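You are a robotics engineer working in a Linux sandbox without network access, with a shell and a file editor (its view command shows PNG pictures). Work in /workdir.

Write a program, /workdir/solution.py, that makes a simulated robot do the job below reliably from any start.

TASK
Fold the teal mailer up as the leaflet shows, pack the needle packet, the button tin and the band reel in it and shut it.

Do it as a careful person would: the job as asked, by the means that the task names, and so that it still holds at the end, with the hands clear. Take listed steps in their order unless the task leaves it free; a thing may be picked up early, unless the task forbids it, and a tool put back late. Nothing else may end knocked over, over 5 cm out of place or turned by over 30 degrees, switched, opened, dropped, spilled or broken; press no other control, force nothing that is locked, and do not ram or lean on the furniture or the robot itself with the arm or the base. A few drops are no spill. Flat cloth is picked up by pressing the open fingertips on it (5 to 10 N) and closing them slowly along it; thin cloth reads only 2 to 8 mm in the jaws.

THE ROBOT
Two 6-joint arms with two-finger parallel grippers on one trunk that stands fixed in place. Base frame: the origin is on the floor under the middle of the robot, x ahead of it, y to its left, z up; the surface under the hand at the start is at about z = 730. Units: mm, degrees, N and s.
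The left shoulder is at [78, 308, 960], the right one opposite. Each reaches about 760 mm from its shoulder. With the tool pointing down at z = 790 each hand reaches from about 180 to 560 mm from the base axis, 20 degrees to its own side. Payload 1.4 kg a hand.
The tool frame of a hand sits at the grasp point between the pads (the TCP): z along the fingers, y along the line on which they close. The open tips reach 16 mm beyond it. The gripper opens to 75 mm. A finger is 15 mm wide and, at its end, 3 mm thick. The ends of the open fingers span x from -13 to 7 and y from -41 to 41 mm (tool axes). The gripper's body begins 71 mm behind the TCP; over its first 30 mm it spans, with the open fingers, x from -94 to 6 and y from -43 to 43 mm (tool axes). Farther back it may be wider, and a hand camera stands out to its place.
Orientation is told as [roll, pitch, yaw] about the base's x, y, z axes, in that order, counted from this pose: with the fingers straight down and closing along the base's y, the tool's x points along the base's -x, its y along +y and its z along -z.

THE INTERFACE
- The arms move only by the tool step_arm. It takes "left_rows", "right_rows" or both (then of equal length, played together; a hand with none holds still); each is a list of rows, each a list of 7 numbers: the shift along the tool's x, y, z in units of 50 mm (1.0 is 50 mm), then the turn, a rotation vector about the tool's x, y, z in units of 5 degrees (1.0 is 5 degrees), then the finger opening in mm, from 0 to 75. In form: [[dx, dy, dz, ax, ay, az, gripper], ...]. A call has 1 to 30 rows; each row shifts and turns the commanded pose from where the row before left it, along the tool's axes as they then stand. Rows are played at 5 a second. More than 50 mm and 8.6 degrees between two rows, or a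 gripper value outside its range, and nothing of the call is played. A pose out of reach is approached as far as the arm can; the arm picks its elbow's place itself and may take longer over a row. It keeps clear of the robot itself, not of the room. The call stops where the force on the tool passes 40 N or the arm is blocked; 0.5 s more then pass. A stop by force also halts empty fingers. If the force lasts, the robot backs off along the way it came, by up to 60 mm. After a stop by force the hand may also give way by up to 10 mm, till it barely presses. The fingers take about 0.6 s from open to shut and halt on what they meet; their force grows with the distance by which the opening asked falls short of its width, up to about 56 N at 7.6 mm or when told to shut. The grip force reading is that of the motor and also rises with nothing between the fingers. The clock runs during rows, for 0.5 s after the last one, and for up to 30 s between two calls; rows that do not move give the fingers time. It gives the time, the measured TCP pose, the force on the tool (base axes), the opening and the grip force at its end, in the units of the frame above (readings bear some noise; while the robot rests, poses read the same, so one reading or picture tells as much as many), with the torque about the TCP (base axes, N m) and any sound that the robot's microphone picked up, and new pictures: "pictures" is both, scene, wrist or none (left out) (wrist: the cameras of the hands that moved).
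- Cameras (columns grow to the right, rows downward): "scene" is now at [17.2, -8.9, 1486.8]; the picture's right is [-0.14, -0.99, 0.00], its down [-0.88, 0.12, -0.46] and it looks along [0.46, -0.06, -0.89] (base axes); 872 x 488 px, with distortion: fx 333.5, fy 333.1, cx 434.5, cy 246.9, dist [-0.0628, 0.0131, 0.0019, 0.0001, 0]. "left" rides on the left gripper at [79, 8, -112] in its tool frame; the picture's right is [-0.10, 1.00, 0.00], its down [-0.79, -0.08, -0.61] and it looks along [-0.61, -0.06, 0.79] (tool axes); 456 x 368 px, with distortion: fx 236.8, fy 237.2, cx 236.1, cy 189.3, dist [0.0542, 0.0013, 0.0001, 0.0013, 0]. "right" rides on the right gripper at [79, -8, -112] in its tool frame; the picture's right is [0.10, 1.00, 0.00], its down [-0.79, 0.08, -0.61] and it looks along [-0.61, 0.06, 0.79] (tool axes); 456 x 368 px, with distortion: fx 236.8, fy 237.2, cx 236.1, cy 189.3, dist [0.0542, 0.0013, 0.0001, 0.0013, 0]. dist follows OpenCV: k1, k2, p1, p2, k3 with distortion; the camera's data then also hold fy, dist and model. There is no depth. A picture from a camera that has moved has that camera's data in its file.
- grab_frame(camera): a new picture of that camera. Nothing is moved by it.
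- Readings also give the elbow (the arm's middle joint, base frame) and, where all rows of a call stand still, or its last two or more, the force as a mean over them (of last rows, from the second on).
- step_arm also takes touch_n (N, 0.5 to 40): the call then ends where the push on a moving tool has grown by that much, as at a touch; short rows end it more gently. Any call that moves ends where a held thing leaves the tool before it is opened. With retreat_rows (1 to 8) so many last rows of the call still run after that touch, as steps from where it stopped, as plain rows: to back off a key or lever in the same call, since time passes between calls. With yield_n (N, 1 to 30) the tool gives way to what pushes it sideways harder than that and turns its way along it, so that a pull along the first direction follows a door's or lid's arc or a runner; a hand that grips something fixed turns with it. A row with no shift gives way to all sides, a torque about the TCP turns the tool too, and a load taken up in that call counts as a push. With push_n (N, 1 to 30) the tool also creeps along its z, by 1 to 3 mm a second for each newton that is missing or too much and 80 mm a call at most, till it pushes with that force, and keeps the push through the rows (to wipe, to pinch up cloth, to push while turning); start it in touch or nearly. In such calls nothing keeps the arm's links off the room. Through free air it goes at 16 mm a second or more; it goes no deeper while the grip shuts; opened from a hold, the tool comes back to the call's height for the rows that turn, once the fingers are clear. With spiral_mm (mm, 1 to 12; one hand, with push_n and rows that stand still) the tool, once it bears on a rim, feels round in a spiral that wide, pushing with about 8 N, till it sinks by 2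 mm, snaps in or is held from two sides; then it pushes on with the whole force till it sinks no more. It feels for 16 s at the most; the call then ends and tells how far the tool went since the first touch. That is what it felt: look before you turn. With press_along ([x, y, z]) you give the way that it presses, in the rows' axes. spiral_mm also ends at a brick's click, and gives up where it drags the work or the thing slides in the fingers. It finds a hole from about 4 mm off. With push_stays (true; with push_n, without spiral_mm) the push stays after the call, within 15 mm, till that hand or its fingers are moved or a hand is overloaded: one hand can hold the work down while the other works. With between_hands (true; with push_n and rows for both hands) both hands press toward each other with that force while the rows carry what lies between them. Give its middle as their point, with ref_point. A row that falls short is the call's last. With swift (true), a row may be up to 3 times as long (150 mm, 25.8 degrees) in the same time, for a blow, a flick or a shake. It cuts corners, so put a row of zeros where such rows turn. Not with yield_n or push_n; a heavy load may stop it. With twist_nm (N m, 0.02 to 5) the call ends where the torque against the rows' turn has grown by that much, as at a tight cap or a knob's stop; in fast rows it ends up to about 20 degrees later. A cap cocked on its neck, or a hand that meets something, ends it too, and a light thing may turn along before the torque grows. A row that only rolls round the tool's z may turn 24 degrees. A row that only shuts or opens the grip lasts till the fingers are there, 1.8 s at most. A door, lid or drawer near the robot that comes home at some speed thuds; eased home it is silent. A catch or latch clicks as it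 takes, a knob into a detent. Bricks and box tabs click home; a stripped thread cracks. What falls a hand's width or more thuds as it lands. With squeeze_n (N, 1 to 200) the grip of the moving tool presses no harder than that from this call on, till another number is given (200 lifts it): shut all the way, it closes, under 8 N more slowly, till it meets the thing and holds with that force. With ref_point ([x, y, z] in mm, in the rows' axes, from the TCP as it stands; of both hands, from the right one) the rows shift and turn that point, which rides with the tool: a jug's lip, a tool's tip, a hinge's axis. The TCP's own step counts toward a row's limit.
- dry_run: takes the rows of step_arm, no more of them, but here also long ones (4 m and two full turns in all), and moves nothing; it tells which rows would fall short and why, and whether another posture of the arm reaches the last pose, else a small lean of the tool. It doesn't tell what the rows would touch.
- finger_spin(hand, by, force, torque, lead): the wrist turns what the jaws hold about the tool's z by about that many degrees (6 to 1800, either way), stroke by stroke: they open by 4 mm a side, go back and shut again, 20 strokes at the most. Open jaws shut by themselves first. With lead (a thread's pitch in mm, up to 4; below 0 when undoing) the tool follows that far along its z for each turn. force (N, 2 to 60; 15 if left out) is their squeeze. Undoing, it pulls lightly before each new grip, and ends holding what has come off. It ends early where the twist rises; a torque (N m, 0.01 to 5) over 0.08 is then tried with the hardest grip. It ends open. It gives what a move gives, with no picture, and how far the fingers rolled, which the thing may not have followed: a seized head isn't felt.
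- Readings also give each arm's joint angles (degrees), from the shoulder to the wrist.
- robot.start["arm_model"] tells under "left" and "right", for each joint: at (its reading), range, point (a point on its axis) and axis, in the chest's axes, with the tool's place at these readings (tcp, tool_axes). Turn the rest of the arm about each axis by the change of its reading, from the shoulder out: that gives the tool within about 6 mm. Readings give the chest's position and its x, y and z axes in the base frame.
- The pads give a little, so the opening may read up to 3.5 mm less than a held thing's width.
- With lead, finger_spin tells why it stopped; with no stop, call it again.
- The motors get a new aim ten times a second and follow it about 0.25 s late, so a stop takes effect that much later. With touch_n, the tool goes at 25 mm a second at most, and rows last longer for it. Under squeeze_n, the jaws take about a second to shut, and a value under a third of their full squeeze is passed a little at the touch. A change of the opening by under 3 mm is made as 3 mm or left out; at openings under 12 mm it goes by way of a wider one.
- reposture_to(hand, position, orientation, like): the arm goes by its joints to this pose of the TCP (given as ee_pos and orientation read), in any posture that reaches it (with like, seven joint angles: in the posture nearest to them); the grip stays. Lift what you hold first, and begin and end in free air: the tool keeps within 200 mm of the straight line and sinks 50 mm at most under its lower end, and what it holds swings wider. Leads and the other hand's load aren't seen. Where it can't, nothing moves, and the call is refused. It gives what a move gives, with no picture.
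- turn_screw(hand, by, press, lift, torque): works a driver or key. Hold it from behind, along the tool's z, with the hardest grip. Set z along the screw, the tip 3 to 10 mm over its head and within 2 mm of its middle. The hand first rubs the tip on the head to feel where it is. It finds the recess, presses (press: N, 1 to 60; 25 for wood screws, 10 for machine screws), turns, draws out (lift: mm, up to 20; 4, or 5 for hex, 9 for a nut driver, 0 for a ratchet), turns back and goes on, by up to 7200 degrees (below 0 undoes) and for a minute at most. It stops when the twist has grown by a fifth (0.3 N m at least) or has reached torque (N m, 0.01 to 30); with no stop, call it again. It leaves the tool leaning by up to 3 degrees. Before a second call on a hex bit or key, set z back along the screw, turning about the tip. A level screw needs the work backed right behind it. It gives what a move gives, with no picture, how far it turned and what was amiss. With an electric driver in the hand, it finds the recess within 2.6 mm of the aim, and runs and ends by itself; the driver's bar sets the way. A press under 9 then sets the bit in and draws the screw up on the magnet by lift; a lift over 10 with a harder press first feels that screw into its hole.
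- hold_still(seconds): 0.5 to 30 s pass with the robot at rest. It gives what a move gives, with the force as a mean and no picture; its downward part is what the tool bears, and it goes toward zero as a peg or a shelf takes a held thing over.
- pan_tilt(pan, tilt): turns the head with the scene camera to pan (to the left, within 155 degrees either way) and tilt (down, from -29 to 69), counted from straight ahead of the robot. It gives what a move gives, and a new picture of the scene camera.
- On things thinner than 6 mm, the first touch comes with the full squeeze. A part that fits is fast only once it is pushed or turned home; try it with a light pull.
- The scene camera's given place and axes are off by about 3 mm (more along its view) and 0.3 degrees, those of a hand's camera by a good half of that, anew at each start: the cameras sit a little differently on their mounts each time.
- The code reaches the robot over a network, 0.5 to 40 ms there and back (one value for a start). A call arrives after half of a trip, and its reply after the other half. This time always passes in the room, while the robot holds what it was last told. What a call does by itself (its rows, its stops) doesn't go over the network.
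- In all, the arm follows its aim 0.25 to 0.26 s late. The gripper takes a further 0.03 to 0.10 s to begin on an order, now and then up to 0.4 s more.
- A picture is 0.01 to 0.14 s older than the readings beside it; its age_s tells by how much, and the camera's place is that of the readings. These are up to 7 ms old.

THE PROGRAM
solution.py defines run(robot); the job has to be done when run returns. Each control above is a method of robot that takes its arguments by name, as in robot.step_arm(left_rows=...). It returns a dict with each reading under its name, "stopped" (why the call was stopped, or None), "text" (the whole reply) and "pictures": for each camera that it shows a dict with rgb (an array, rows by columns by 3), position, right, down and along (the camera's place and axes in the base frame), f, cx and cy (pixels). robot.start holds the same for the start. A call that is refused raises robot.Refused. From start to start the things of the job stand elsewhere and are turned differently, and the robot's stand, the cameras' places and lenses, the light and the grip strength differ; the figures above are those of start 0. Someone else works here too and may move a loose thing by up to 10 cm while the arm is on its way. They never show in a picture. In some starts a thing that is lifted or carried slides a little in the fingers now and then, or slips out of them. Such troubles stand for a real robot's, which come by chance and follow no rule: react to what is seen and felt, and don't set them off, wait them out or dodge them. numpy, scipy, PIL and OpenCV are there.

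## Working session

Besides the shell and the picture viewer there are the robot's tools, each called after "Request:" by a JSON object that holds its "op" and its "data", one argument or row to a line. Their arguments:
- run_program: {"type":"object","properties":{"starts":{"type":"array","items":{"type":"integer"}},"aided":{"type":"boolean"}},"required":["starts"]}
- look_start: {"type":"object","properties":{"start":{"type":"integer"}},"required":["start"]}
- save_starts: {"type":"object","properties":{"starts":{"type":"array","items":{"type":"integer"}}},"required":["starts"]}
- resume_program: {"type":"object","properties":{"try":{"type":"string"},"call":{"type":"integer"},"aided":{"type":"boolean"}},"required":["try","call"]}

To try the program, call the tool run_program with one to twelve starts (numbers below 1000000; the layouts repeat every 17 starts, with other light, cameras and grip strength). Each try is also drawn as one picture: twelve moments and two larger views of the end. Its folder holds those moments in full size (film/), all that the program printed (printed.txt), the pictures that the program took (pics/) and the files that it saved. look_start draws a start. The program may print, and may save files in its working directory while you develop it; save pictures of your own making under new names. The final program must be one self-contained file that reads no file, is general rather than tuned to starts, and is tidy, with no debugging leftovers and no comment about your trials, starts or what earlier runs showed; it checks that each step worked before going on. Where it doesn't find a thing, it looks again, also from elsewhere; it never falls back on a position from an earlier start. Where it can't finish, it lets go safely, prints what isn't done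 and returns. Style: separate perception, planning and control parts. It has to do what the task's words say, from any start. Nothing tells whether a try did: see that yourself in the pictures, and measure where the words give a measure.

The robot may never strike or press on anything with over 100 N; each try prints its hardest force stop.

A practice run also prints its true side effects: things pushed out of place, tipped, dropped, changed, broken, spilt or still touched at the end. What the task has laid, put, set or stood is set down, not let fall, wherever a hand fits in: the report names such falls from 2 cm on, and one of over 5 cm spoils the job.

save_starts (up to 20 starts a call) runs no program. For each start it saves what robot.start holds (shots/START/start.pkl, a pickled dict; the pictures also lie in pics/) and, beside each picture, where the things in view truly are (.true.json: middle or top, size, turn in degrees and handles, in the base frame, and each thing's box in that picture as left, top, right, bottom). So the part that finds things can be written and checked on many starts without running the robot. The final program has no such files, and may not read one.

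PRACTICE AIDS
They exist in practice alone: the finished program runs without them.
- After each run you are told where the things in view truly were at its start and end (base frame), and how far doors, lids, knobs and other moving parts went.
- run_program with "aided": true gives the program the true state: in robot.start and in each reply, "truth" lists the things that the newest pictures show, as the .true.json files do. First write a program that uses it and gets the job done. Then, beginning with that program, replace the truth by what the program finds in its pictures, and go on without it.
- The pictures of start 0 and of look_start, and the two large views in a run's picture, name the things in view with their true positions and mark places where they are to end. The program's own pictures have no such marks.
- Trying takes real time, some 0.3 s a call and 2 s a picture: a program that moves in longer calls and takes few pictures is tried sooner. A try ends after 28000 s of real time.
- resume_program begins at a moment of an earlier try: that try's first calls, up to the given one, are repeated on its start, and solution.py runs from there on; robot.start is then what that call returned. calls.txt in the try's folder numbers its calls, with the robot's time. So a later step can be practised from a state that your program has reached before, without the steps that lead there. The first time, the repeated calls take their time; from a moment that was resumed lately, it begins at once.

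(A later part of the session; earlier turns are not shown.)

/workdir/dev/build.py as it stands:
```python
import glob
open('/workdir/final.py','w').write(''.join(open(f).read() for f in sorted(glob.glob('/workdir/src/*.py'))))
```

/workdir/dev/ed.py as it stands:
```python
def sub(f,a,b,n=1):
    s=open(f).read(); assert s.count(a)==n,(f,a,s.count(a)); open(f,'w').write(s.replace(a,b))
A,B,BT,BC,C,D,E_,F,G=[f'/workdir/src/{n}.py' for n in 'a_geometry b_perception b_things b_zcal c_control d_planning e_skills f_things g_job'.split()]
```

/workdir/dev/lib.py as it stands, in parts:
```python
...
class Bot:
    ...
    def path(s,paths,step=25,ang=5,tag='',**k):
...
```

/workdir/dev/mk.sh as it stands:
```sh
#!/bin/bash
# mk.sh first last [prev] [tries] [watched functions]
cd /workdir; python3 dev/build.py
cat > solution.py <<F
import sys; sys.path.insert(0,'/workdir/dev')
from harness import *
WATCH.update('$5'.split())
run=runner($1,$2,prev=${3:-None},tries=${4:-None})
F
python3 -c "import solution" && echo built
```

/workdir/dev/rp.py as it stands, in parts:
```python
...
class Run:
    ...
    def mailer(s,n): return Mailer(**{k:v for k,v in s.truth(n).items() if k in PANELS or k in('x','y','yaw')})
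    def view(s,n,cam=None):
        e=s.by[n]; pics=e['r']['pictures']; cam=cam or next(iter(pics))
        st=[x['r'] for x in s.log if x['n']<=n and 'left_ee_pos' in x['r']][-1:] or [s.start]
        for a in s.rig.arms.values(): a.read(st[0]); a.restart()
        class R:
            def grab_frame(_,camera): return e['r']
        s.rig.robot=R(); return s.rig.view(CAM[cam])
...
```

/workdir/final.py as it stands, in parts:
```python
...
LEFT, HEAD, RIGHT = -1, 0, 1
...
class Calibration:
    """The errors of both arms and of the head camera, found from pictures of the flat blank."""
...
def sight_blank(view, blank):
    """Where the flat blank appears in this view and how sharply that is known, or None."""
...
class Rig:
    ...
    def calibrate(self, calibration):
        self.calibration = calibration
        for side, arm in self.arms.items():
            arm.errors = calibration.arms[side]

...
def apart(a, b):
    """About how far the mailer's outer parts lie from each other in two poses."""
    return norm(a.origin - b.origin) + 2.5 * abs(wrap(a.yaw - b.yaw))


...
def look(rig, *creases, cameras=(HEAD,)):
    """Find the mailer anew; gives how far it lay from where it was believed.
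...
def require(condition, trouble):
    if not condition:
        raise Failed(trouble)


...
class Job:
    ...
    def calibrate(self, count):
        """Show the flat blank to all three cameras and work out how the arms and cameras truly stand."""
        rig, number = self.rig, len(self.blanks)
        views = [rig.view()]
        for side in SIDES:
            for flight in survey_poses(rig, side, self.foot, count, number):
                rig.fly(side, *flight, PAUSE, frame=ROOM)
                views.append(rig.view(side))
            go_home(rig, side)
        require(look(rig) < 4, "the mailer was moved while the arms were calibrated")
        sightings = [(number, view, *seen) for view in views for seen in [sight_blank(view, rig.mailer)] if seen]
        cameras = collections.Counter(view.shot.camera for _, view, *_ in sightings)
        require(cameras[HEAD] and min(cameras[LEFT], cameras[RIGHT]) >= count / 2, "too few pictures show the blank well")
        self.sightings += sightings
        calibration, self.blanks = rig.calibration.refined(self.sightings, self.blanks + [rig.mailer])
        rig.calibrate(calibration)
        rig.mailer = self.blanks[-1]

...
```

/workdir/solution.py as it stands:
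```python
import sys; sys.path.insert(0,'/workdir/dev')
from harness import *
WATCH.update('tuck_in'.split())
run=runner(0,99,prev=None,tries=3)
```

View /tmp/a.png

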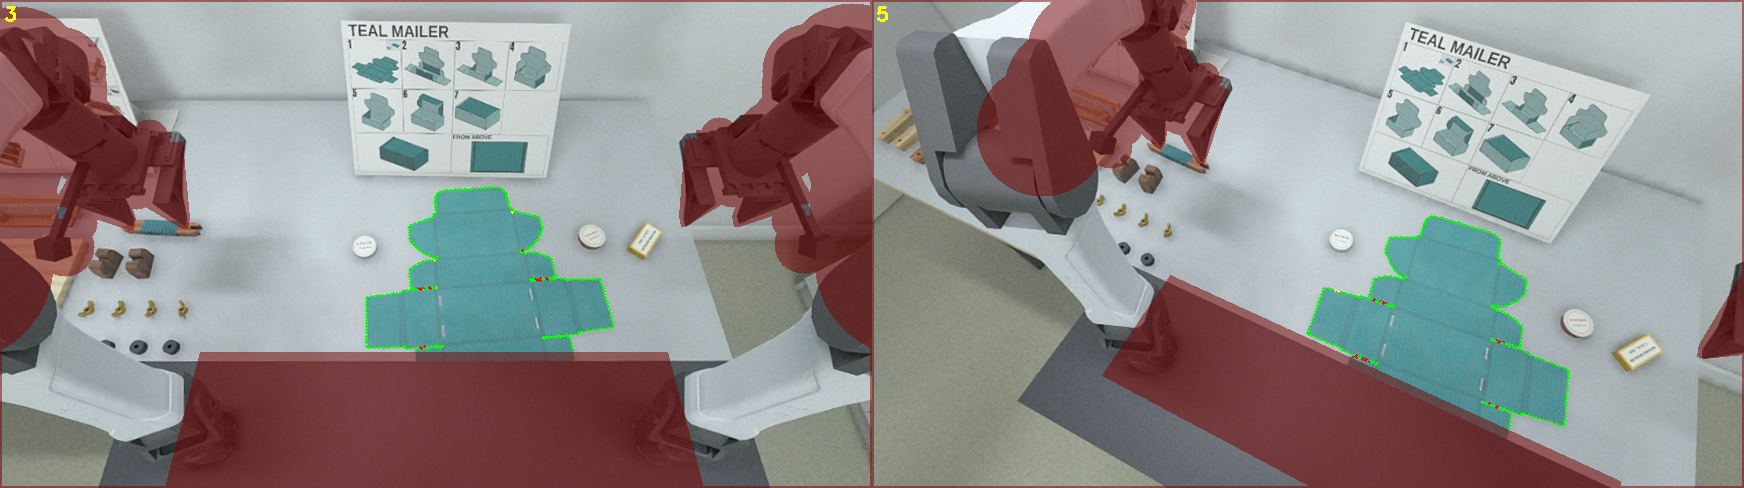

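```bash
cd /workdir && cat src/b_zcal.py src/b_things.py
```

```text
class ArmErrors:
    """How an arm truly stands at given joint angles.

    The values are six joint offsets, a shift and a tilt of the whole arm, and a shift and a turn
    of its camera's seat.  The shift counts from the TCP's place in the usual posture.
    """

    MEAN = np.array([0, 0, 0.2, -0.5, -0.6, 0, 0, 0, 0, 0, -1, 0, 0, 0, 0, 0, -0.15, 0])
    SPREAD = np.array([0.8, 0.4, 0.4, 2.5, 2, 2.2, 3.5, 3, 2, 0.3, 0.35, 0.2, 2, 1.5, 1.5, 0.2, 0.2, 0.15])
    SAG = np.array([0, 0.06, 0.07, 0.38, 1.0, 0])
    USUAL = np.array([0.0, 25, 80, 72, 90, 0])

    def __init__(self, chain, values=MEAN):
        self.chain, self.offset, self.seat = chain, values[:6], values[12:]
        self.tilt, self.shift = rot(values[9:12]), np.zeros(3)
        self.shift = chain.pose(self.USUAL)[0] + values[6:9] - self.tool_pose(self.USUAL)[0]

    def bend(self, q):
        return self.offset + self.SAG * self.chain.gravity(q)

    def tool_pose(self, q):
        p, R = self.chain.pose(q + self.bend(q))
        return self.tilt @ p + self.shift, self.tilt @ R

    def spheres(self, q, opening):
        centres, radii = self.chain.spheres(q + self.bend(q), opening)
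        return centres @ self.tilt.T + self.shift, radii

    def joints_for(self, p, R, seed=None):
        """The joint angles at which the TCP truly has this pose, and the error left."""
        q, error = self.chain.solve(self.tilt.T @ (p - self.shift), self.tilt.T @ R,
                                    None if seed is None else seed + self.offset)
        return q - self.bend(q - self.offset), error


Shot = collections.namedtuple("Shot", "camera joints seat")
Shot.__doc__ = "How a picture was taken: `seat` is the camera's told place and axes, for a hand's in tool axes."


class Calibration:
    """The errors of both arms and of the head camera, found from pictures of the flat blank."""

    MEAN = np.r_[ArmErrors.MEAN, ArmErrors.MEAN, np.zeros(6)]
    SPREAD = np.r_[ArmErrors.SPREAD, ArmErrors.SPREAD, 3, 3, 5, 0.3, 0.3, 0.3]
    MODEL_NOISE = np.diag([0.3, 0.3, 0.3, 0.06, 0.06, 0.06]) ** 2

    def __init__(self, chains, values=MEAN):
        self.chains, self.values = chains, values
        self.arms = {LEFT: ArmErrors(chains[LEFT], values[:18]), RIGHT: ArmErrors(chains[RIGHT], values[18:36])}

    def camera_pose(self, shot):
        if shot.camera == HEAD:
            seat = self.values[36:]
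            return shot.seat[0] + shot.seat[1] @ seat[:3], shot.seat[1] @ rot(seat[3:])
        (p, R), seat = self.arms[shot.camera].tool_pose(shot.joints), self.arms[shot.camera].seat
        return p + R @ (shot.seat[0] + seat[:3]), R @ rot(seat[3:]) @ shot.seat[1]

    def refined(self, sightings, blanks):
        """The calibration and the blank's poses that fit best.

        A sighting is (number of the blank's pose, view, the blank as it appears there, information).
        """
        weights = [np.linalg.cholesky(np.linalg.inv(4 * np.linalg.inv(sighting[3]) + self.MODEL_NOISE)).T
                   for sighting in sightings]

        def unpack(x):
            moves = x[len(self.MEAN):].reshape(-1, 3)
            return (Calibration(self.chains, self.MEAN + self.SPREAD * x[:len(self.MEAN)]),
                    [b.but(x=b["x"] + dx, y=b["y"] + dy, yaw=b.yaw + turn) for b, (dx, dy, turn) in zip(blanks, moves)])

        def misfit(x):
            calibration, poses = unpack(x)
            misses = [x[:len(self.MEAN)], x[len(self.MEAN):] / 100]
            for (number, view, apparent, _), weight in zip(sightings, weights):
                position, axes = calibration.camera_pose(view.shot)
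                turn = view.axes @ axes.T
                shift = view.position + turn @ (poses[number].origin - position) - apparent.origin
                tilt = rot(-Z * apparent.yaw) @ rot_vector(turn @ poses[number].axes @ apparent.axes.T)
                miss = weight @ np.r_[shift, tilt]
                misses.append(miss / (1 + miss @ miss / 16) ** 0.25)
            return np.concatenate(misses)

        start = np.r_[(self.values - self.MEAN) / self.SPREAD, np.zeros(3 * len(blanks))]
        return unpack(least_squares(misfit, start, max_nfev=8).x)


def sight_blank(view, blank):
    """Where the flat blank appears in this view and how sharply that is known, or None."""
    spread = {"x": 30, "y": 30, "z": 30, "roll": 6, "pitch": 6, "yaw": 6}
    fits = [fit_mailer([view], guess, spread, (16, 8, 4, 2.5, 2.5, 2.5))
            for guess in (blank, search_mailer(view, blank, range(-6, 7, 3), 60))]
    apparent, information = max(fits, key=lambda fit: agreement([view], fit[0])[1])
    count, share = agreement([view], apparent)
    return (apparent, information) if count > 80 and share > 0.7 else None


THING_HEIGHT = 16.0
DISC_RADIUS, LABEL_RADIUS = 25.5, 22.5
PACKET_HALF = np.array([37.5, 18.0])


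class Thing(collections.namedtuple("Thing", "kind place yaw")):
    """The packet or one of the two discs (tin, reel): the middle of its foot, and the packet's long axis."""

    @property
    def radius(self):
        return norm(PACKET_HALF) if self.kind == "packet" else DISC_RADIUS

    @property
    def width(self):
        return 2 * (PACKET_HALF[1] if self.kind == "packet" else DISC_RADIUS)


def grid_around(centre, reach, cell):
    return np.meshgrid(*[c + np.arange(-reach, reach + cell, cell) for c in centre[:2]], indexing="ij")


def outline_score(image, clear, cell, points, normals, step):
    """For each grid cell, how much of an outline centred there has a drop of `step` in the image across it."""
    def shifted(layer, by):
        return cv2.warpAffine(layer, np.float32([[1, 0, -by[1] / cell], [0, 1, -by[0] / cell]]), layer.shape[::-1])

    total = np.zeros_like(image)
    for point, normal in zip(points, normals):
        drop = shifted(image, point - 2.5 * normal) - shifted(image, point + 2.5 * normal)
        total += np.tanh(drop / step) * (shifted(clear, point + 2.5 * normal) > 0.9)
    return total / len(points)


def peak_middle(score, grid, cell):
    """The best score, and the middle of its peak."""
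    row, column = np.unravel_index(score.argmax(), score.shape)
    near = np.hypot(grid[0] - grid[0][row, column], grid[1] - grid[1][row, column]) < 4 + cell
    weight = np.maximum(score - score.max() + 0.1, 0) * near
    return float(score.max()), np.array([(axis * weight).sum() / weight.sum() for axis in grid])


def colours_from_above(view, grid):
    """On the plane of the things' tops: log colours relative to the table's, what is in sight, and what of it is not teal."""
    rgb, clear, teal = (view.from_above(image, TABLE + THING_HEIGHT, grid) for image in (view.rgb, view.clear, view.teal))
    height = view.position[2] - TABLE
    clear *= (grid[0] - view.position[0]) ** 2 + (grid[1] - view.position[1]) ** 2 + height ** 2 < 6.5 * view.K[0, 0] * height
    rgb, bare = np.log(rgb + 10), (clear > 0.9) & (teal < 0.2)
    if bare.any():
        rgb -= np.median(rgb[bare & (rgb[..., 1] >= np.median(rgb[bare, 1]))], 0)
    return rgb, clear, bare.astype(np.float32)


def find_discs(view, grid):
    """Round tops of the discs' size that bear a printed label, the clearest first.

    In good light a top is brighter than the table; in the shade its label is still more yellow.
    """
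    cell = grid[0][1, 0] - grid[0][0, 0]
    rgb, clear, bare = colours_from_above(view, grid)
    normals = np.array([rot(Z * angle)[:2, 0] for angle in range(0, 360, 12)])
    score = np.maximum(outline_score(rgb[..., :2].mean(2), clear, cell, DISC_RADIUS * normals, normals, 0.08),
                       outline_score(rgb[..., 0] - rgb[..., 2], bare, cell, LABEL_RADIUS * normals, normals, 0.04) - 0.05)
    discs = []
    while score.max() > 0.7:
        _, place = peak_middle(score, grid, cell)
        distance = np.hypot(grid[0] - place[0], grid[1] - place[1])
        red, green, blue = rgb[(distance < LABEL_RADIUS - 2) & (clear > 0.9)].T
        is_disc = (len(red) > 20 and np.percentile(red - green, 5) > -0.1 and np.median(red - green) < 0.1
                   and np.percentile(red - blue, 85) < 0.3 and np.percentile(green, 20) > -0.9
                   and np.ptp(np.percentile(green, [8, 75])) > 0.05 and np.ptp(np.percentile(red - green, [20, 92])) > 0.018)
        if is_disc:
            discs.append(Thing("disc", np.r_[place, TABLE], 0.0))
        score[distance < (1.7 * DISC_RADIUS if is_disc else 12)] = 0
    return discs


def find_packet(view, grid):
    """The yellow box with its white label, or None."""
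    cell = grid[0][1, 0] - grid[0][0, 0]
    rgb, clear, _ = colours_from_above(view, grid)
    yellow = (np.minimum(rgb[..., 0], rgb[..., 1] + 0.2) - rgb[..., 2]).clip(-0.15, 0.45) * (clear > 0.9)
    patches = cv2.dilate((yellow > 0.25).astype(np.uint8), np.ones((3, 3), np.uint8))
    count, _, stats, middles = cv2.connectedComponentsWithStats(patches)
    best = (0.66, None)
    for label in [n for n in range(1, count) if 400 < stats[n, cv2.CC_STAT_AREA] * cell ** 2 < 9000]:
        column, row = middles[label].round().astype(int)
        half = int(85 / cell)
        window = np.s_[max(0, row - half):row + half, max(0, column - half):column + half]
        local = [axis[window] for axis in grid]
        top = np.array([grid[0][row, column], grid[1][row, column], TABLE + THING_HEIGHT])
        foot = view.on_plane(view.project(top - Z * THING_HEIGHT), top[2])[:2] - top[:2]

        def fit(yaw):
            points, normals = packet_outline(yaw, foot)
            return (*peak_middle(outline_score(yellow[window], clear[window], cell, points, normals, 0.18), local, cell), yaw)

        yaw = max(map(fit, range(0, 180, 8)), key=lambda f: f[0])[2]
        fits = [fit(yaw + turn) for turn in np.arange(-8, 8.1, 2)]
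        score, place, _ = max(fits, key=lambda f: f[0])
        middle = np.hypot(grid[0] - place[0], grid[1] - place[1]) < 11
        if score > best[0] and np.median(yellow[middle]) < 0.25 and np.median(rgb[middle, 0] - rgb[middle, 1]) > -0.1:
            yaw = np.average([f[2] for f in fits], weights=[max(0.0, f[0] - score + 0.06) for f in fits])
            best = (score, Thing("packet", np.r_[place, TABLE], yaw))
    return best[1]


def packet_outline(yaw, foot):
    """Points and normals of the packet's outline on the plane of its top, where its foot is seen shifted."""
    points, normals = [], []
    for quarter in range(4):
        normal, along = rot(Z * (yaw + 90 * quarter))[:2, :2].T
        depth, length = PACKET_HALF[::(-1) ** quarter]
        for u in np.linspace(4 - length, length - 4, int(length / 4.5)):
            points.append(normal * depth + along * u + foot * (foot @ normal > 0))
            normals.append(normal)
    return np.array(points), np.array(normals)


def leaflet_foot(view, blank):
    """How far ahead the leaflet stands: a little short of the nearest teal that is not the blank's."""
    grid = table_grid(4.0)
    own = cv2.dilate(view.from_above(draw_mailer(view, blank, 1)[0], TABLE, grid), np.ones((9, 9), np.uint8))
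    other = (view.from_above(view.teal * view.clear, TABLE, grid) > 0.6) & (own < 0.1) & (np.abs(grid[1]) < 350)
    other = cv2.erode(other.astype(np.uint8), np.ones((5, 5), np.uint8)) * (grid[0] > 520)
    return grid[0][other > 0].min(initial=900.0) - 25
```

```bash
cd /workdir && python3 - <<'E'
import sys; sys.path.insert(0,'dev')
from ed import *
sub(BC,"ArmErrors.SPREAD, 3, 3, 5, 0.3","ArmErrors.SPREAD, 3, 3, 7, 0.3")
sub(G,'''        require(look(rig) < 4, "the mailer was moved while the arms were calibrated")
        sightings = [(number, view, *seen) for view in views for seen in [sight_blank(view, rig.mailer)] if seen]
        cameras = collections.Counter(view.shot.camera for _, view, *_ in sightings)
        require(cameras[HEAD] and min(cameras[LEFT], cameras[RIGHT]) >= count / 2, "too few pictures show the blank well")
''','''        views.append(rig.view())
        sightings = [(number, view, *seen) for view in views for seen in [sight_blank(view, rig.mailer)] if seen]
        cameras = collections.Counter(view.shot.camera for _, view, *_ in sightings)
        require(cameras[HEAD] == 2 and min(cameras[LEFT], cameras[RIGHT]) >= count / 2, "too few pictures show the blank well")
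        require(apart(sightings[0][2], sightings[-1][2]) < 6, "the mailer was moved while the arms were calibrated")
''')
E
python3 - <<'E'
import sys; sys.path.insert(0,'/workdir/dev')
import os; os.system('python3 dev/build.py')
from rp import *
for s in (21,40,58,95,113):
    r=Run(f'076_start{s}'); r.rig.calibrate(Calibration({h:a.chain for h,a in r.rig.arms.items()}))
    ns=[e['n'] for e in r.log if e['call']=='grab_frame' and 'scene' in e['r']['pictures']][1:3]
    a=[sight_blank(r.view(n),r.mailer(n)) for n in ns]
    print(s,ns,[x and round(x[0]['z'],1) for x in a],apart(a[0][0],a[1][0]))
E
dev/mk.sh 0 99 None 3 ""
```

```text
21 [5, 43] [np.float64(732.0), np.float64(732.1)] 0.09944804407760144
40 [5, 40] [np.float64(726.4), np.float64(725.9)] 0.6706658207864425
58 [5, 41] [np.float64(733.2), np.float64(733.0)] 0.3272236794761836
95 [5, 44] [np.float64(731.0), np.float64(731.1)] 0.15453928630238337
113 [5, 42] [np.float64(740.0), np.float64(740.0)] 0.21401877307902822
built
```

Request:
{"op": "run_program", "data": {
  "starts": [21,76,95,131,149,168,186],
  "aided": true
}}

```text
start 21: the program ran to its end; ended at 1157 s after 588 calls; force stops 0; side effects: none; picture: runs/077_start21/film.png
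truly, at the start (base frame, mm): teal mailer middle [330.0, -22.0, 731.0], turned -107.0 degrees; needle packet middle [533.0, -307.0, 738.0], turned 104.0 degrees; teal mailer inside top [334.0, -23.0, 733.0], turned -107.0 degrees; button tin middle [312.0, 326.0, 738.0], turned 47.0 degrees; band reel middle [325.0, -375.0, 738.0], turned 74.0 degrees; teal mailer front wall middle [248.0, 3.0, 731.0], turned to 0.0 degrees (shut 90.0, open 0.0); teal mailer left front ear middle [282.0, 111.0, 731.0], turned to -0.0 degrees (shut 90.0, open 0.0); teal mailer left outer wall middle [366.0, 97.0, 731.0], turned to -0.0 degrees (shut 90.0, open 0.0); teal mailer left wall top middle [376.0, 131.0, 731.0], turned to 0.0 degrees (shut 90.0, open 0.0); teal mailer right wall top middle [283.0, -175.0, 731.0], turned to 0.0 degrees (shut 90.0, open 0.0); teal mailer right outer wall middle [293.0, -142.0, 731.0], turned to -0.0 degrees (shut 90.0, open 0.0); teal mailer right inner wall middle [273.0, -208.0, 731.0], turned to 0.0 degrees (shut 90.0, open 0.0); teal mailer right front ear middle [216.0, -107.0, 731.0], turned to -0.0 degrees (shut 90.0, open 0.0); teal mailer back wall middle [412.0, -47.0, 731.0], turned to -0.0 degrees (shut 90.0, open 0.0); teal mailer left inner wall middle [386.0, 163.0, 731.0], turned to 0.0 degrees (shut 90.0, open 0.0); teal mailer left back ear middle [443.0, 62.0, 731.0], turned to 0.0 degrees (shut 90.0, open 0.0)
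truly, at the end (base frame, mm): wing nut middle [285.0, 516.0, 739.0], turned 16.0 degrees; frame riser middle [215.0, 516.0, 737.0], turned 90.0 degrees; wing nut middle [285.0, 574.0, 739.0], turned 4.0 degrees; heddle block middle [375.0, 615.0, 751.0], turned -84.0 degrees; frame riser middle [215.0, 574.0, 737.0], turned 90.0 degrees; wing nut middle [285.0, 632.0, 739.0], turned -8.0 degrees; wound shuttle middle [460.0, 605.0, 739.0], turned -93.0 degrees; heddle block middle [375.0, 680.0, 751.0], turned -96.0 degrees; teal mailer left wall top middle [388.0, 93.0, 795.0], turned to 81.1 degrees (shut 90.0, open 0.0); teal mailer right wall top middle [388.0, -88.0, 795.0], turned to 81.7 degrees (shut 90.0, open 0.0); teal mailer left outer wall middle [388.0, 96.0, 763.0], turned to 89.6 degrees (shut 90.0, open 0.0); teal mailer right outer wall middle [388.0, -91.0, 763.0], turned to 89.6 degrees (shut 90.0, open 0.0); teal mailer left inner wall middle [388.0, 89.0, 765.0], turned to 98.2 degrees (shut 90.0, open 0.0); teal mailer right inner wall middle [388.0, -84.0, 765.0], turned to 97.6 degrees (shut 90.0, open 0.0); teal mailer lid middle [388.0, 3.0, 792.0], turned to 91.3 degrees (shut 90.0, open 0.0)
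truly, parts that move: teal mailer front wall turns from 90 (shut) to 0 (open) degrees: 0 at the start, 0 to 146 on the way, 89.2 at the end; teal mailer left front ear turns from 90 (shut) to 0 (open) degrees: -0 at the start, -19.7 to 144.1 on the way, 89.5 at the end; teal mailer left outer wall turns from 90 (shut) to 0 (open) degrees: -0 at the start, -0.1 to 90.4 on the way, 89.6 at the end; teal mailer left wall top turns from 90 (shut) to 0 (open) degrees: 0 at the start, -0.7 to 97 on the way, 81.1 at the end; teal mailer right wall top turns from 90 (shut) to 0 (open) degrees: 0 at the start, -0.7 to 98.2 on the way, 81.7 at the end; teal mailer right outer wall turns from 90 (shut) to 0 (open) degrees: -0 at the start, -2.6 to 90.4 on the way, 89.6 at the end; teal mailer right inner wall turns from 90 (shut) to 0 (open) degrees: 0 at the start, 0 to 99.3 on the way, 97.6 at the end; teal mailer right front ear turns from 90 (shut) to 0 (open) degrees: -0 at the start, -19.7 to 145.8 on the way, 89.5 at the end

start 76: the program ran to its end; ended at 951 s after 507 calls; force stops 0; side effects: none; picture: runs/077_start76/film.png
truly, at the start (base frame, mm): teal mailer middle [282.0, -100.0, 731.0], turned -85.0 degrees; needle packet middle [429.0, -424.0, 738.0], turned 140.0 degrees; teal mailer inside top [286.0, -100.0, 733.0], turned -85.0 degrees; button tin middle [415.0, 138.0, 738.0], turned -82.0 degrees; band reel middle [437.0, -317.0, 738.0], turned -65.0 degrees; teal mailer left outer wall middle [272.0, 24.0, 731.0], turned to -0.0 degrees (shut 90.0, open 0.0); teal mailer right inner wall middle [298.0, -294.0, 731.0], turned to 0.0 degrees (shut 90.0, open 0.0); teal mailer right wall top middle [296.0, -260.0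, 731.0], turned to 0.0 degrees (shut 90.0, open 0.0); teal mailer left wall top middle [269.0, 59.0, 731.0], turned to 0.0 degrees (shut 90.0, open 0.0); teal mailer right outer wall middle [293.0, -225.0, 731.0], turned to -0.0 degrees (shut 90.0, open 0.0); teal mailer left front ear middle [189.0, 6.0, 731.0], turned to -0.0 degrees (shut 90.0, open 0.0); teal mailer left back ear middle [357.0, 20.0, 731.0], turned to 0.0 degrees (shut 90.0, open 0.0); teal mailer left inner wall middle [266.0, 93.0, 731.0], turned to 0.0 degrees (shut 90.0, open 0.0); teal mailer right back ear middle [376.0, -207.0, 731.0], turned to 0.0 degrees (shut 90.0, open 0.0); teal mailer right front ear middle [208.0, -221.0, 731.0], turned to -0.0 degrees (shut 90.0, open 0.0); teal mailer front wall middle [197.0, -108.0, 731.0], turned to 0.0 degrees (shut 90.0, open 0.0)
truly, at the end (base frame, mm): teal mailer middle [353.0, 0.0, 731.0], turned -91.0 degrees; needle packet middle [429.0, -424.0, 738.0], turned 140.0 degrees; teal mailer inside top [357.0, 0.0, 733.0], turned -91.0 degrees; button tin middle [311.0, 318.0, 738.0], turned -53.0 degrees; band reel middle [537.0, -363.0, 738.0], turned -70.0 degrees; wing nut middle [285.0, 466.0, 739.0], turned 16.0 degrees; wing nut middle [285.0, 524.0, 739.0], turned 4.0 degrees; frame riser middle [215.0, 466.0, 737.0], turned 90.0 degrees; heddle block middle [375.0, 565.0, 751.0], turned -84.0 degrees; frame riser middle [215.0, 524.0, 737.0], turned 90.0 degrees; wing nut middle [285.0, 582.0, 739.0], turned -8.0 degrees; wound shuttle middle [460.0, 555.0, 739.0], turned -93.0 degrees; frame riser middle [215.0, 582.0, 737.0], turned 90.0 degrees; heddle block middle [375.0, 630.0, 751.0], turned -96.0 degrees; teal mailer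 left lid wing middle [409.0, 105.0, 847.0], turned to 0.1 degrees (shut 90.0, open 0.0); teal mailer right lid wing middle [407.0, -106.0, 847.0], turned to 0.2 degrees (shut 90.0, open 0.0)
truly, parts that move: teal mailer left outer wall turns from 90 (shut) to 0 (open) degrees: -0 at the start, -3.1 to 90.4 on the way, 89.6 at the end; teal mailer right inner wall turns from 90 (shut) to 0 (open) degrees: 0 at the start, 0 to 109.6 on the way, 92.7 at the end; teal mailer right wall top turns from 90 (shut) to 0 (open) degrees: 0 at the start, -0.7 to 98.1 on the way, 86.6 at the end; teal mailer left wall top turns from 90 (shut) to 0 (open) degrees: 0 at the start, -0.7 to 98 on the way, 80.7 at the end; teal mailer right outer wall turns from 90 (shut) to 0 (open) degrees: -0 at the start, -0.7 to 90.4 on the way, 89.6 at the end; teal mailer left front ear turns from 90 (shut) to 0 (open) degrees: -0 at the start, -22.8 to 148.9 on the way, 89.5 at the end; teal mailer left back ear turns from 90 (shut) to 0 (open) degrees: 0 at the start, -18.7 to 140.6 on the way, 89.5 at the end; teal mailer left inner wall turns from 90 (shut) to 0 (open) degrees: 0 at the start, 0 to 110.7 on the way, 98.6 at the end
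the right hand fell short; trying again
the right hand fell short; trying again
the right hand fell short; giving up

start 95: the program ran to its end; ended at 1183 s after 620 calls; force stops 1, the hardest at 40 N; side effects: none; picture: runs/077_start95/film.png
truly, at the start (base frame, mm): teal mailer middle [476.0, 118.0, 731.0], turned 164.0 degrees; needle packet middle [458.0, -315.0, 738.0], turned 7.0 degrees; teal mailer inside top [474.0, 114.0, 733.0], turned 164.0 degrees; button tin middle [353.0, 334.0, 738.0], turned -50.0 degrees; band reel middle [359.0, -248.0, 738.0], turned 102.0 degrees; teal mailer right outer wall middle [355.0, 152.0, 731.0], turned to -0.0 degrees (shut 90.0, open 0.0); teal mailer right wall top middle [322.0, 161.0, 731.0], turned to -0.0 degrees (shut 90.0, open 0.0); teal mailer right front ear middle [389.0, 230.0, 731.0], turned to -0.0 degrees (shut 90.0, open 0.0); teal mailer right inner wall middle [289.0, 170.0, 731.0], turned to -0.0 degrees (shut 90.0, open 0.0); teal mailer right back ear middle [343.0, 68.0, 731.0], turned to 0.0 degrees (shut 90.0, open 0.0); teal mailer front wall middle [499.0, 200.0, 731.0], turned to 0.0 degrees (shut 90.0, open 0.0); teal mailer back wall middle [452.0, 35.0, 731.0], turned to -0.0 degrees (shut 90.0, open 0.0); teal mailer right lid wing middle [328.0, -17.0, 731.0], turned to 0.0 degrees (shut 90.0, open 0.0); teal mailer lid middle [430.0, -45.0, 731.0], turned to -0.0 degrees (shut 90.0, open 0.0); teal mailer tuck flap middle [408.0, -123.0, 731.0], turned to -0.0 degrees (shut 90.0, open 0.0); teal mailer left front ear middle [608.0, 168.0, 731.0], turned to -0.0 degrees (shut 90.0, open 0.0)
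truly, at the end (base frame, mm): frame riser middle [365.0, 566.0, 737.0], turned 90.0 degrees; wing nut middle [435.0, 566.0, 739.0], turned 16.0 degrees; frame riser middle [365.0, 624.0, 737.0], turned 90.0 degrees; wing nut middle [435.0, 624.0, 739.0], turned 4.0 degrees; teal mailer left wall top middle [391.0, 92.0, 795.0], turned to 80.3 degrees (shut 90.0, open 0.0); teal mailer right wall top middle [385.0, -89.0, 795.0], turned to 82.4 degrees (shut 90.0, open 0.0); frame riser middle [365.0, 682.0, 737.0], turned 90.0 degrees; teal mailer left outer wall middle [391.0, 95.0, 763.0], turned to 89.6 degrees (shut 90.0, open 0.0); teal mailer right outer wall middle [385.0, -92.0, 763.0], turned to 89.6 degrees (shut 90.0, open 0.0); teal mailer left inner wall middle [391.0, 88.0, 765.0], turned to 99.0 degrees (shut 90.0, open 0.0); teal mailer right inner wall middle [385.0, -85.0, 764.0], turned to 96.9 degrees (shut 90.0, open 0.0); wing nut middle [435.0, 682.0, 739.0], turned -8.0 degrees; teal mailer lid middle [388.0, 1.0, 792.0], turned to 91.5 degrees (shut 90.0, open 0.0); heddle block middle [525.0, 730.0, 751.0], turned -96.0 degrees; wound shuttle middle [610.0, 655.0, 739.0], turned -93.0 degrees
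truly, parts that move: teal mailer right outer wall turns from 90 (shut) to 0 (open) degrees: -0 at the start, -3.7 to 90.4 on the way, 89.6 at the end; teal mailer right wall top turns from 90 (shut) to 0 (open) degrees: -0 at the start, -0.8 to 98.2 on the way, 82.4 at the end; teal mailer right front ear turns from 90 (shut) to 0 (open) degrees: -0 at the start, -25.2 to 146.8 on the way, 89.5 at the end; teal mailer right inner wall turns from 90 (shut) to 0 (open) degrees: -0 at the start, -0.1 to 107 on the way, 96.9 at the end; teal mailer right back ear turns from 90 (shut) to 0 (open) degrees: 0 at the start, -23.8 to 142.1 on the way, 89.5 at the end; teal mailer front wall turns from 90 (shut) to 0 (open) degrees: 0 at the start, 0 to 148.1 on the way, 89.3 at the end; teal mailer back wall turns from 90 (shut) to 0 (open) degrees: -0 at the start, -0.1 to 147 on the way, 91 at the end; teal mailer right lid wing turns from 90 (shut) to 0 (open) degrees: 0 at the start, 0 to 150.6 on the way, 89.8 at the end
stopped in row 5 (left hand): the force on the tool passed its limit at 40 N (the readings are from after the stop); the commanded pose is now the measured one; trying again

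start 131: the program ran to its end; ended at 1149 s after 605 calls; force stops 0; side effects: none; picture: runs/077_start131/film.png
truly, at the start (base frame, mm): teal mailer middle [348.0, -52.0, 731.0], turned -116.0 degrees; needle packet middle [230.0, -369.0, 738.0], turned 148.0 degrees; teal mailer inside top [352.0, -54.0, 733.0], turned -116.0 degrees; button tin middle [272.0, 168.0, 738.0], turned 50.0 degrees; band reel middle [386.0, -450.0, 738.0], turned 95.0 degrees; teal mailer front wall middle [272.0, -15.0, 731.0], turned to 0.0 degrees (shut 90.0, open 0.0); teal mailer left front ear middle [323.0, 87.0, 731.0], turned to -0.0 degrees (shut 90.0, open 0.0); teal mailer right inner wall middle [262.0, -226.0, 731.0], turned to 0.0 degrees (shut 90.0, open 0.0); teal mailer left outer wall middle [404.0, 60.0, 731.0], turned to -0.0 degrees (shut 90.0, open 0.0); teal mailer right front ear middle [223.0, -117.0, 731.0], turned to -0.0 degrees (shut 90.0, open 0.0); teal mailer right wall top middle [278.0, -196.0, 731.0], turned to 0.0 degrees (shut 90.0, open 0.0); teal mailer right back ear middle [373.0, -192.0, 731.0], turned to 0.0 degrees (shut 90.0, open 0.0); teal mailer left wall top middle [419.0, 91.0, 731.0], turned to 0.0 degrees (shut 90.0, open 0.0); teal mailer right outer wall middle [293.0, -164.0, 731.0], turned to -0.0 degrees (shut 90.0, open 0.0); teal mailer back wall middle [425.0, -90.0, 731.0], turned to -0.0 degrees (shut 90.0, open 0.0); teal mailer right lid wing middle [454.0, -222.0, 731.0], turned to 0.0 degrees (shut 90.0, open 0.0)
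truly, at the end (base frame, mm): wing nut middle [335.0, 466.0, 739.0], turned 16.0 degrees; frame riser middle [265.0, 466.0, 737.0], turned 90.0 degrees; wing nut middle [335.0, 524.0, 739.0], turned 4.0 degrees; frame riser middle [265.0, 524.0, 737.0], turned 90.0 degrees; heddle block middle [425.0, 565.0, 751.0], turned -84.0 degrees; wing nut middle [335.0, 582.0, 739.0], turned -8.0 degrees; frame riser middle [265.0, 582.0, 737.0], turned 90.0 degrees; wound shuttle middle [510.0, 555.0, 739.0], turned -93.0 degrees; heddle block middle [425.0, 630.0, 751.0], turned -96.0 degrees; teal mailer right wall top middle [400.0, -91.0, 795.0], turned to 85.0 degrees (shut 90.0, open 0.0); teal mailer left wall top middle [406.0, 89.0, 795.0], turned to 81.8 degrees (shut 90.0, open 0.0); teal mailer right outer wall middle [400.0, -94.0, 763.0], turned to 89.6 degrees (shut 90.0, open 0.0); teal mailer left outer wall middle [406.0, 93.0, 763.0], turned to 89.6 degrees (shut 90.0, open 0.0); teal mailer right inner wall middle [400.0, -87.0, 764.0], turned to 94.3 degrees (shut 90.0, open 0.0); teal mailer right lid wing middle [401.0, -83.0, 769.0], turned to 89.1 degrees (shut 90.0, open 0.0); teal mailer left inner wall middle [406.0, 86.0, 765.0], turned to 97.5 degrees (shut 90.0, open 0.0)
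truly, parts that move: teal mailer front wall turns from 90 (shut) to 0 (open) degrees: 0 at the start, 0 to 149.5 on the way, 89.2 at the end; teal mailer left front ear turns from 90 (shut) to 0 (open) degrees: -0 at the start, -28.6 to 148.2 on the way, 89.5 at the end; teal mailer right inner wall turns from 90 (shut) to 0 (open) degrees: 0 at the start, 0 to 100.1 on the way, 94.3 at the end; teal mailer left outer wall turns from 90 (shut) to 0 (open) degrees: -0 at the start, -0.4 to 90.4 on the way, 89.6 at the end; teal mailer right front ear turns from 90 (shut) to 0 (open) degrees: -0 at the start, -28.6 to 147.5 on the way, 89.5 at the end; teal mailer right wall top turns from 90 (shut) to 0 (open) degrees: 0 at the start, -0.7 to 98.3 on the way, 85 at the end; teal mailer right back ear turns from 90 (shut) to 0 (open) degrees: 0 at the start, -24 to 140.6 on the way, 89.5 at the end; teal mailer left wall top turns from 90 (shut) to 0 (open) degrees: 0 at the start, -0.8 to 98.4 on the way, 81.8 at the end
the disc is no longer where it was; trying again

start 149: the program ran to its end; ended at 1136 s after 593 calls; force stops 0; side effects: none; picture: runs/077_start149/film.png
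truly, at the start (base frame, mm): teal mailer middle [453.0, -81.0, 731.0], turned -69.0 degrees; needle packet middle [558.0, -371.0, 738.0], turned -16.0 degrees; teal mailer inside top [457.0, -80.0, 733.0], turned -69.0 degrees; button tin middle [549.0, 211.0, 738.0], turned 20.0 degrees; band reel middle [352.0, -365.0, 738.0], turned -32.0 degrees; teal mailer left front ear middle [334.0, -5.0, 731.0], turned to -0.0 degrees (shut 90.0, open 0.0); teal mailer right front ear middle [416.0, -218.0, 731.0], turned to -0.0 degrees (shut 90.0, open 0.0); teal mailer left inner wall middle [383.0, 100.0, 731.0], turned to 0.0 degrees (shut 90.0, open 0.0); teal mailer left wall top middle [396.0, 68.0, 731.0], turned to 0.0 degrees (shut 90.0, open 0.0); teal mailer left outer wall middle [408.0, 35.0, 731.0], turned to -0.0 degrees (shut 90.0, open 0.0); teal mailer right inner wall middle [523.0, -262.0, 731.0], turned to 0.0 degrees (shut 90.0, open 0.0); teal mailer right wall top middle [511.0, -230.0, 731.0], turned to 0.0 degrees (shut 90.0, open 0.0); teal mailer right outer wall middle [498.0, -198.0, 731.0], turned to -0.0 degrees (shut 90.0, open 0.0); teal mailer front wall middle [374.0, -112.0, 731.0], turned to 0.0 degrees (shut 90.0, open 0.0); teal mailer left back ear middle [491.0, 55.0, 731.0], turned to 0.0 degrees (shut 90.0, open 0.0); teal mailer right back ear middle [573.0, -157.0, 731.0], turned to 0.0 degrees (shut 90.0, open 0.0)
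truly, at the end (base frame, mm): frame riser middle [365.0, 466.0, 737.0], turned 90.0 degrees; wing nut middle [435.0, 466.0, 739.0], turned 16.0 degrees; frame riser middle [365.0, 524.0, 737.0], turned 90.0 degrees; wing nut middle [435.0, 524.0, 739.0], turned 4.0 degrees; frame riser middle [365.0, 582.0, 737.0], turned 90.0 degrees; wing nut middle [435.0, 582.0, 739.0], turned -8.0 degrees; teal mailer right wall top middle [366.0, -95.0, 795.0], turned to 82.0 degrees (shut 90.0, open 0.0); teal mailer left wall top middle [372.0, 85.0, 795.0], turned to 83.2 degrees (shut 90.0, open 0.0); teal mailer right outer wall middle [365.0, -99.0, 763.0], turned to 89.6 degrees (shut 90.0, open 0.0); heddle block middle [525.0, 630.0, 751.0], turned -96.0 degrees; teal mailer right inner wall middle [366.0, -91.0, 764.0], turned to 97.2 degrees (shut 90.0, open 0.0); teal mailer left outer wall middle [373.0, 88.0, 763.0], turned to 89.6 degrees (shut 90.0, open 0.0); teal mailer left inner wall middle [372.0, 81.0, 764.0], turned to 96.1 degrees (shut 90.0, open 0.0); wound shuttle middle [610.0, 555.0, 739.0], turned -93.0 degrees; teal mailer lid middle [369.0, -5.0, 792.0], turned to 91.3 degrees (shut 90.0, open 0.0)
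truly, parts that move: teal mailer left front ear turns from 90 (shut) to 0 (open) degrees: -0 at the start, -29 to 146.1 on the way, 89.5 at the end; teal mailer right front ear turns from 90 (shut) to 0 (open) degrees: -0 at the start, -29 to 148.5 on the way, 89.5 at the end; teal mailer left inner wall turns from 90 (shut) to 0 (open) degrees: 0 at the start, 0 to 109.3 on the way, 96.1 at the end; teal mailer left wall top turns from 90 (shut) to 0 (open) degrees: 0 at the start, -0.8 to 98.2 on the way, 83.2 at the end; teal mailer left outer wall turns from 90 (shut) to 0 (open) degrees: -0 at the start, -2.6 to 90.4 on the way, 89.6 at the end; teal mailer right inner wall turns from 90 (shut) to 0 (open) degrees: 0 at the start, 0 to 110.2 on the way, 97.2 at the end; teal mailer right wall top turns from 90 (shut) to 0 (open) degrees: 0 at the start, -0.8 to 98.6 on the way, 82 at the end; teal mailer right outer wall turns from 90 (shut) to 0 (open) degrees: -0 at the start, -0.6 to 90.4 on the way, 89.6 at the end

start 168: the program ran to its end; ended at 1064 s after 572 calls; force stops 0; side effects: none; picture: runs/077_start168/film.png
truly, at the start (base frame, mm): teal mailer middle [441.0, 94.0, 731.0], turned -28.0 degrees; needle packet middle [361.0, -102.0, 738.0], turned -83.0 degrees; teal mailer inside top [442.0, 97.0, 733.0], turned -28.0 degrees; button tin middle [386.0, 377.0, 738.0], turned -23.0 degrees; band reel middle [380.0, -220.0, 738.0], turned -35.0 degrees; teal mailer left wall top middle [300.0, 169.0, 731.0], turned to 0.0 degrees (shut 90.0, open 0.0); teal mailer left back ear middle [380.0, 222.0, 731.0], turned to 0.0 degrees (shut 90.0, open 0.0); teal mailer left inner wall middle [270.0, 186.0, 731.0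], turned to 0.0 degrees (shut 90.0, open 0.0); teal mailer left outer wall middle [331.0, 153.0, 731.0], turned to -0.0 degrees (shut 90.0, open 0.0); teal mailer left lid wing middle [428.0, 293.0, 731.0], turned to 0.0 degrees (shut 90.0, open 0.0); teal mailer left front ear middle [301.0, 74.0, 731.0], turned to -0.0 degrees (shut 90.0, open 0.0); teal mailer front wall middle [400.0, 19.0, 731.0], turned to 0.0 degrees (shut 90.0, open 0.0); teal mailer back wall middle [481.0, 169.0, 731.0], turned to -0.0 degrees (shut 90.0, open 0.0); teal mailer lid middle [521.0, 243.0, 731.0], turned to -0.0 degrees (shut 90.0, open 0.0); teal mailer right front ear middle [501.0, -34.0, 731.0], turned to -0.0 degrees (shut 90.0, open 0.0); teal mailer tuck flap middle [559.0, 314.0, 731.0], turned to -0.0 degrees (shut 90.0, open 0.0)
truly, at the end (base frame, mm): teal mailer middle [414.0, -2.0, 731.0], turned -90.0 degrees; needle packet middle [417.0, -2.0, 741.0], turned 180.0 degrees; teal mailer inside top [418.0, -2.0, 733.0], turned -90.0 degrees; button tin middle [430.0, 41.0, 741.0], turned -126.0 degrees; band reel middle [429.0, -47.0, 741.0], turned 41.0 degrees; frame riser middle [315.0, 616.0, 737.0], turned 90.0 degrees; wing nut middle [385.0, 616.0, 739.0], turned 16.0 degrees; teal mailer right lid wing middle [446.0, -85.0, 847.0], turned to 87.3 degrees (shut 90.0, open 0.0); teal mailer left lid wing middle [445.0, 81.0, 847.0], turned to 87.4 degrees (shut 90.0, open 0.0); frame riser middle [315.0, 674.0, 737.0], turned 90.0 degrees; teal mailer right wall top middle [415.0, -92.0, 795.0], turned to 80.4 degrees (shut 90.0, open 0.0); teal mailer left wall top middle [414.0, 88.0, 795.0], turned to 80.2 degrees (shut 90.0, open 0.0); wing nut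 middle [385.0, 674.0, 739.0], turned 4.0 degrees; teal mailer right front ear middle [385.0, -92.0, 762.0], turned to 89.5 degrees (shut 90.0, open 0.0); teal mailer right outer wall middle [415.0, -95.0, 763.0], turned to 89.6 degrees (shut 90.0, open 0.0); teal mailer left outer wall middle [414.0, 92.0, 763.0], turned to 89.6 degrees (shut 90.0, open 0.0)
truly, parts that move: teal mailer left wall top turns from 90 (shut) to 0 (open) degrees: 0 at the start, -0.8 to 98 on the way, 80.2 at the end; teal mailer left back ear turns from 90 (shut) to 0 (open) degrees: 0 at the start, -18.4 to 141.8 on the way, 89.5 at the end; teal mailer left inner wall turns from 90 (shut) to 0 (open) degrees: 0 at the start, 0 to 110.7 on the way, 99 at the end; teal mailer left outer wall turns from 90 (shut) to 0 (open) degrees: -0 at the start, -2.7 to 90.4 on the way, 89.6 at the end; teal mailer left lid wing turns from 90 (shut) to 0 (open) degrees: 0 at the start, 0 to 147.6 on the way, 87.4 at the end; teal mailer left front ear turns from 90 (shut) to 0 (open) degrees: -0 at the start, -25 to 148.3 on the way, 89.5 at the end; teal mailer front wall turns from 90 (shut) to 0 (open) degrees: 0 at the start, -0.5 to 148.2 on the way, 90.2 at the end; teal mailer back wall turns from 90 (shut) to 0 (open) degrees: -0 at the start, -0.1 to 144.7 on the way, 90.1 at the end
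the left hand cannot reach [505.  15. 932.]; trying again
the left hand cannot reach [505.  15. 932.]; trying again
the left hand cannot reach [505.  14. 932.]; giving up

start 186: the program ran to its end; ended at 1145 s after 592 calls; force stops 0; side effects: none; picture: runs/077_start186/film.png
truly, at the start (base frame, mm): teal mailer middle [475.0, 53.0, 731.0], turned 1.0 degrees; needle packet middle [546.0, -286.0, 738.0], turned 44.0 degrees; teal mailer inside top [475.0, 57.0, 733.0], turned 1.0 degrees; button tin middle [342.0, 334.0, 738.0], turned 12.0 degrees; band reel middle [366.0, -197.0, 738.0], turned -151.0 degrees; teal mailer left back ear middle [360.0, 136.0, 731.0], turned to 0.0 degrees (shut 90.0, open 0.0); teal mailer left lid wing middle [368.0, 222.0, 731.0], turned to 0.0 degrees (shut 90.0, open 0.0); teal mailer left outer wall middle [350.0, 52.0, 731.0], turned to -0.0 degrees (shut 90.0, open 0.0); teal mailer back wall middle [474.0, 139.0, 731.0], turned to -0.0 degrees (shut 90.0, open 0.0); teal mailer left wall top middle [315.0, 52.0, 731.0], turned to 0.0 degrees (shut 90.0, open 0.0); teal mailer lid middle [473.0, 223.0, 731.0], turned to -0.0 degrees (shut 90.0, open 0.0); teal mailer left inner wall middle [281.0, 51.0, 731.0], turned to 0.0 degrees (shut 90.0, open 0.0); teal mailer tuck flap middle [472.0, 303.0, 731.0], turned to -0.0 degrees (shut 90.0, open 0.0); teal mailer left front ear middle [362.0, -32.0, 731.0], turned to -0.0 degrees (shut 90.0, open 0.0); teal mailer front wall middle [476.0, -32.0, 731.0], turned to 0.0 degrees (shut 90.0, open 0.0); teal mailer right lid wing middle [578.0, 224.0, 731.0], turned to 0.0 degrees (shut 90.0, open 0.0)
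truly, at the end (base frame, mm): frame riser middle [315.0, 566.0, 737.0], turned 90.0 degrees; wing nut middle [385.0, 566.0, 739.0], turned 16.0 degrees; frame riser middle [315.0, 624.0, 737.0], turned 90.0 degrees; wing nut middle [385.0, 624.0, 739.0], turned 4.0 degrees; teal mailer right wall top middle [384.0, -92.0, 795.0], turned to 81.5 degrees (shut 90.0, open 0.0); teal mailer left wall top middle [385.0, 89.0, 795.0], turned to 82.8 degrees (shut 90.0, open 0.0); frame riser middle [315.0, 682.0, 737.0], turned 90.0 degrees; wing nut middle [385.0, 682.0, 739.0], turned -8.0 degrees; heddle block middle [475.0, 665.0, 751.0], turned -84.0 degrees; teal mailer right outer wall middle [384.0, -95.0, 763.0], turned to 89.6 degrees (shut 90.0, open 0.0); teal mailer left outer wall middle [385.0, 92.0, 763.0], turned to 89.6 degrees (shut 90.0, open 0.0); teal mailer right inner wall middle [384.0, -88.0, 765.0], turned to 97.8 degrees (shut 90.0, open 0.0); teal mailer left inner wall middle [385.0, 85.0, 764.0], turned to 96.5 degrees (shut 90.0, open 0.0); wound shuttle middle [560.0, 655.0, 739.0], turned -93.0 degrees; heddle block middle [475.0, 730.0, 751.0], turned -96.0 degrees; teal mailer lid middle [385.0, -2.0, 792.0], turned to 91.3 degrees (shut 90.0, open 0.0)
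truly, parts that move: teal mailer left back ear turns from 90 (shut) to 0 (open) degrees: 0 at the start, -18.7 to 141.4 on the way, 89.5 at the end; teal mailer left lid wing turns from 90 (shut) to 0 (open) degrees: 0 at the start, -0.5 to 150.1 on the way, 89.1 at the end; teal mailer left outer wall turns from 90 (shut) to 0 (open) degrees: -0 at the start, -3.2 to 90.4 on the way, 89.6 at the end; teal mailer back wall turns from 90 (shut) to 0 (open) degrees: -0 at the start, -0 to 144.8 on the way, 91.2 at the end; teal mailer left wall top turns from 90 (shut) to 0 (open) degrees: 0 at the start, -0.8 to 98.2 on the way, 82.8 at the end; teal mailer lid turns from 90 (shut) to 0 (open) degrees: -0 at the start, -1.5 to 91.3 on the way, 91.3 at the end; teal mailer left inner wall turns from 90 (shut) to 0 (open) degrees: 0 at the start, 0 to 109.5 on the way, 96.5 at the end; teal mailer tuck flap turns from 90 (shut) to 0 (open) degrees: -0 at the start, -1.5 to 123.4 on the way, 88.3 at the end
```

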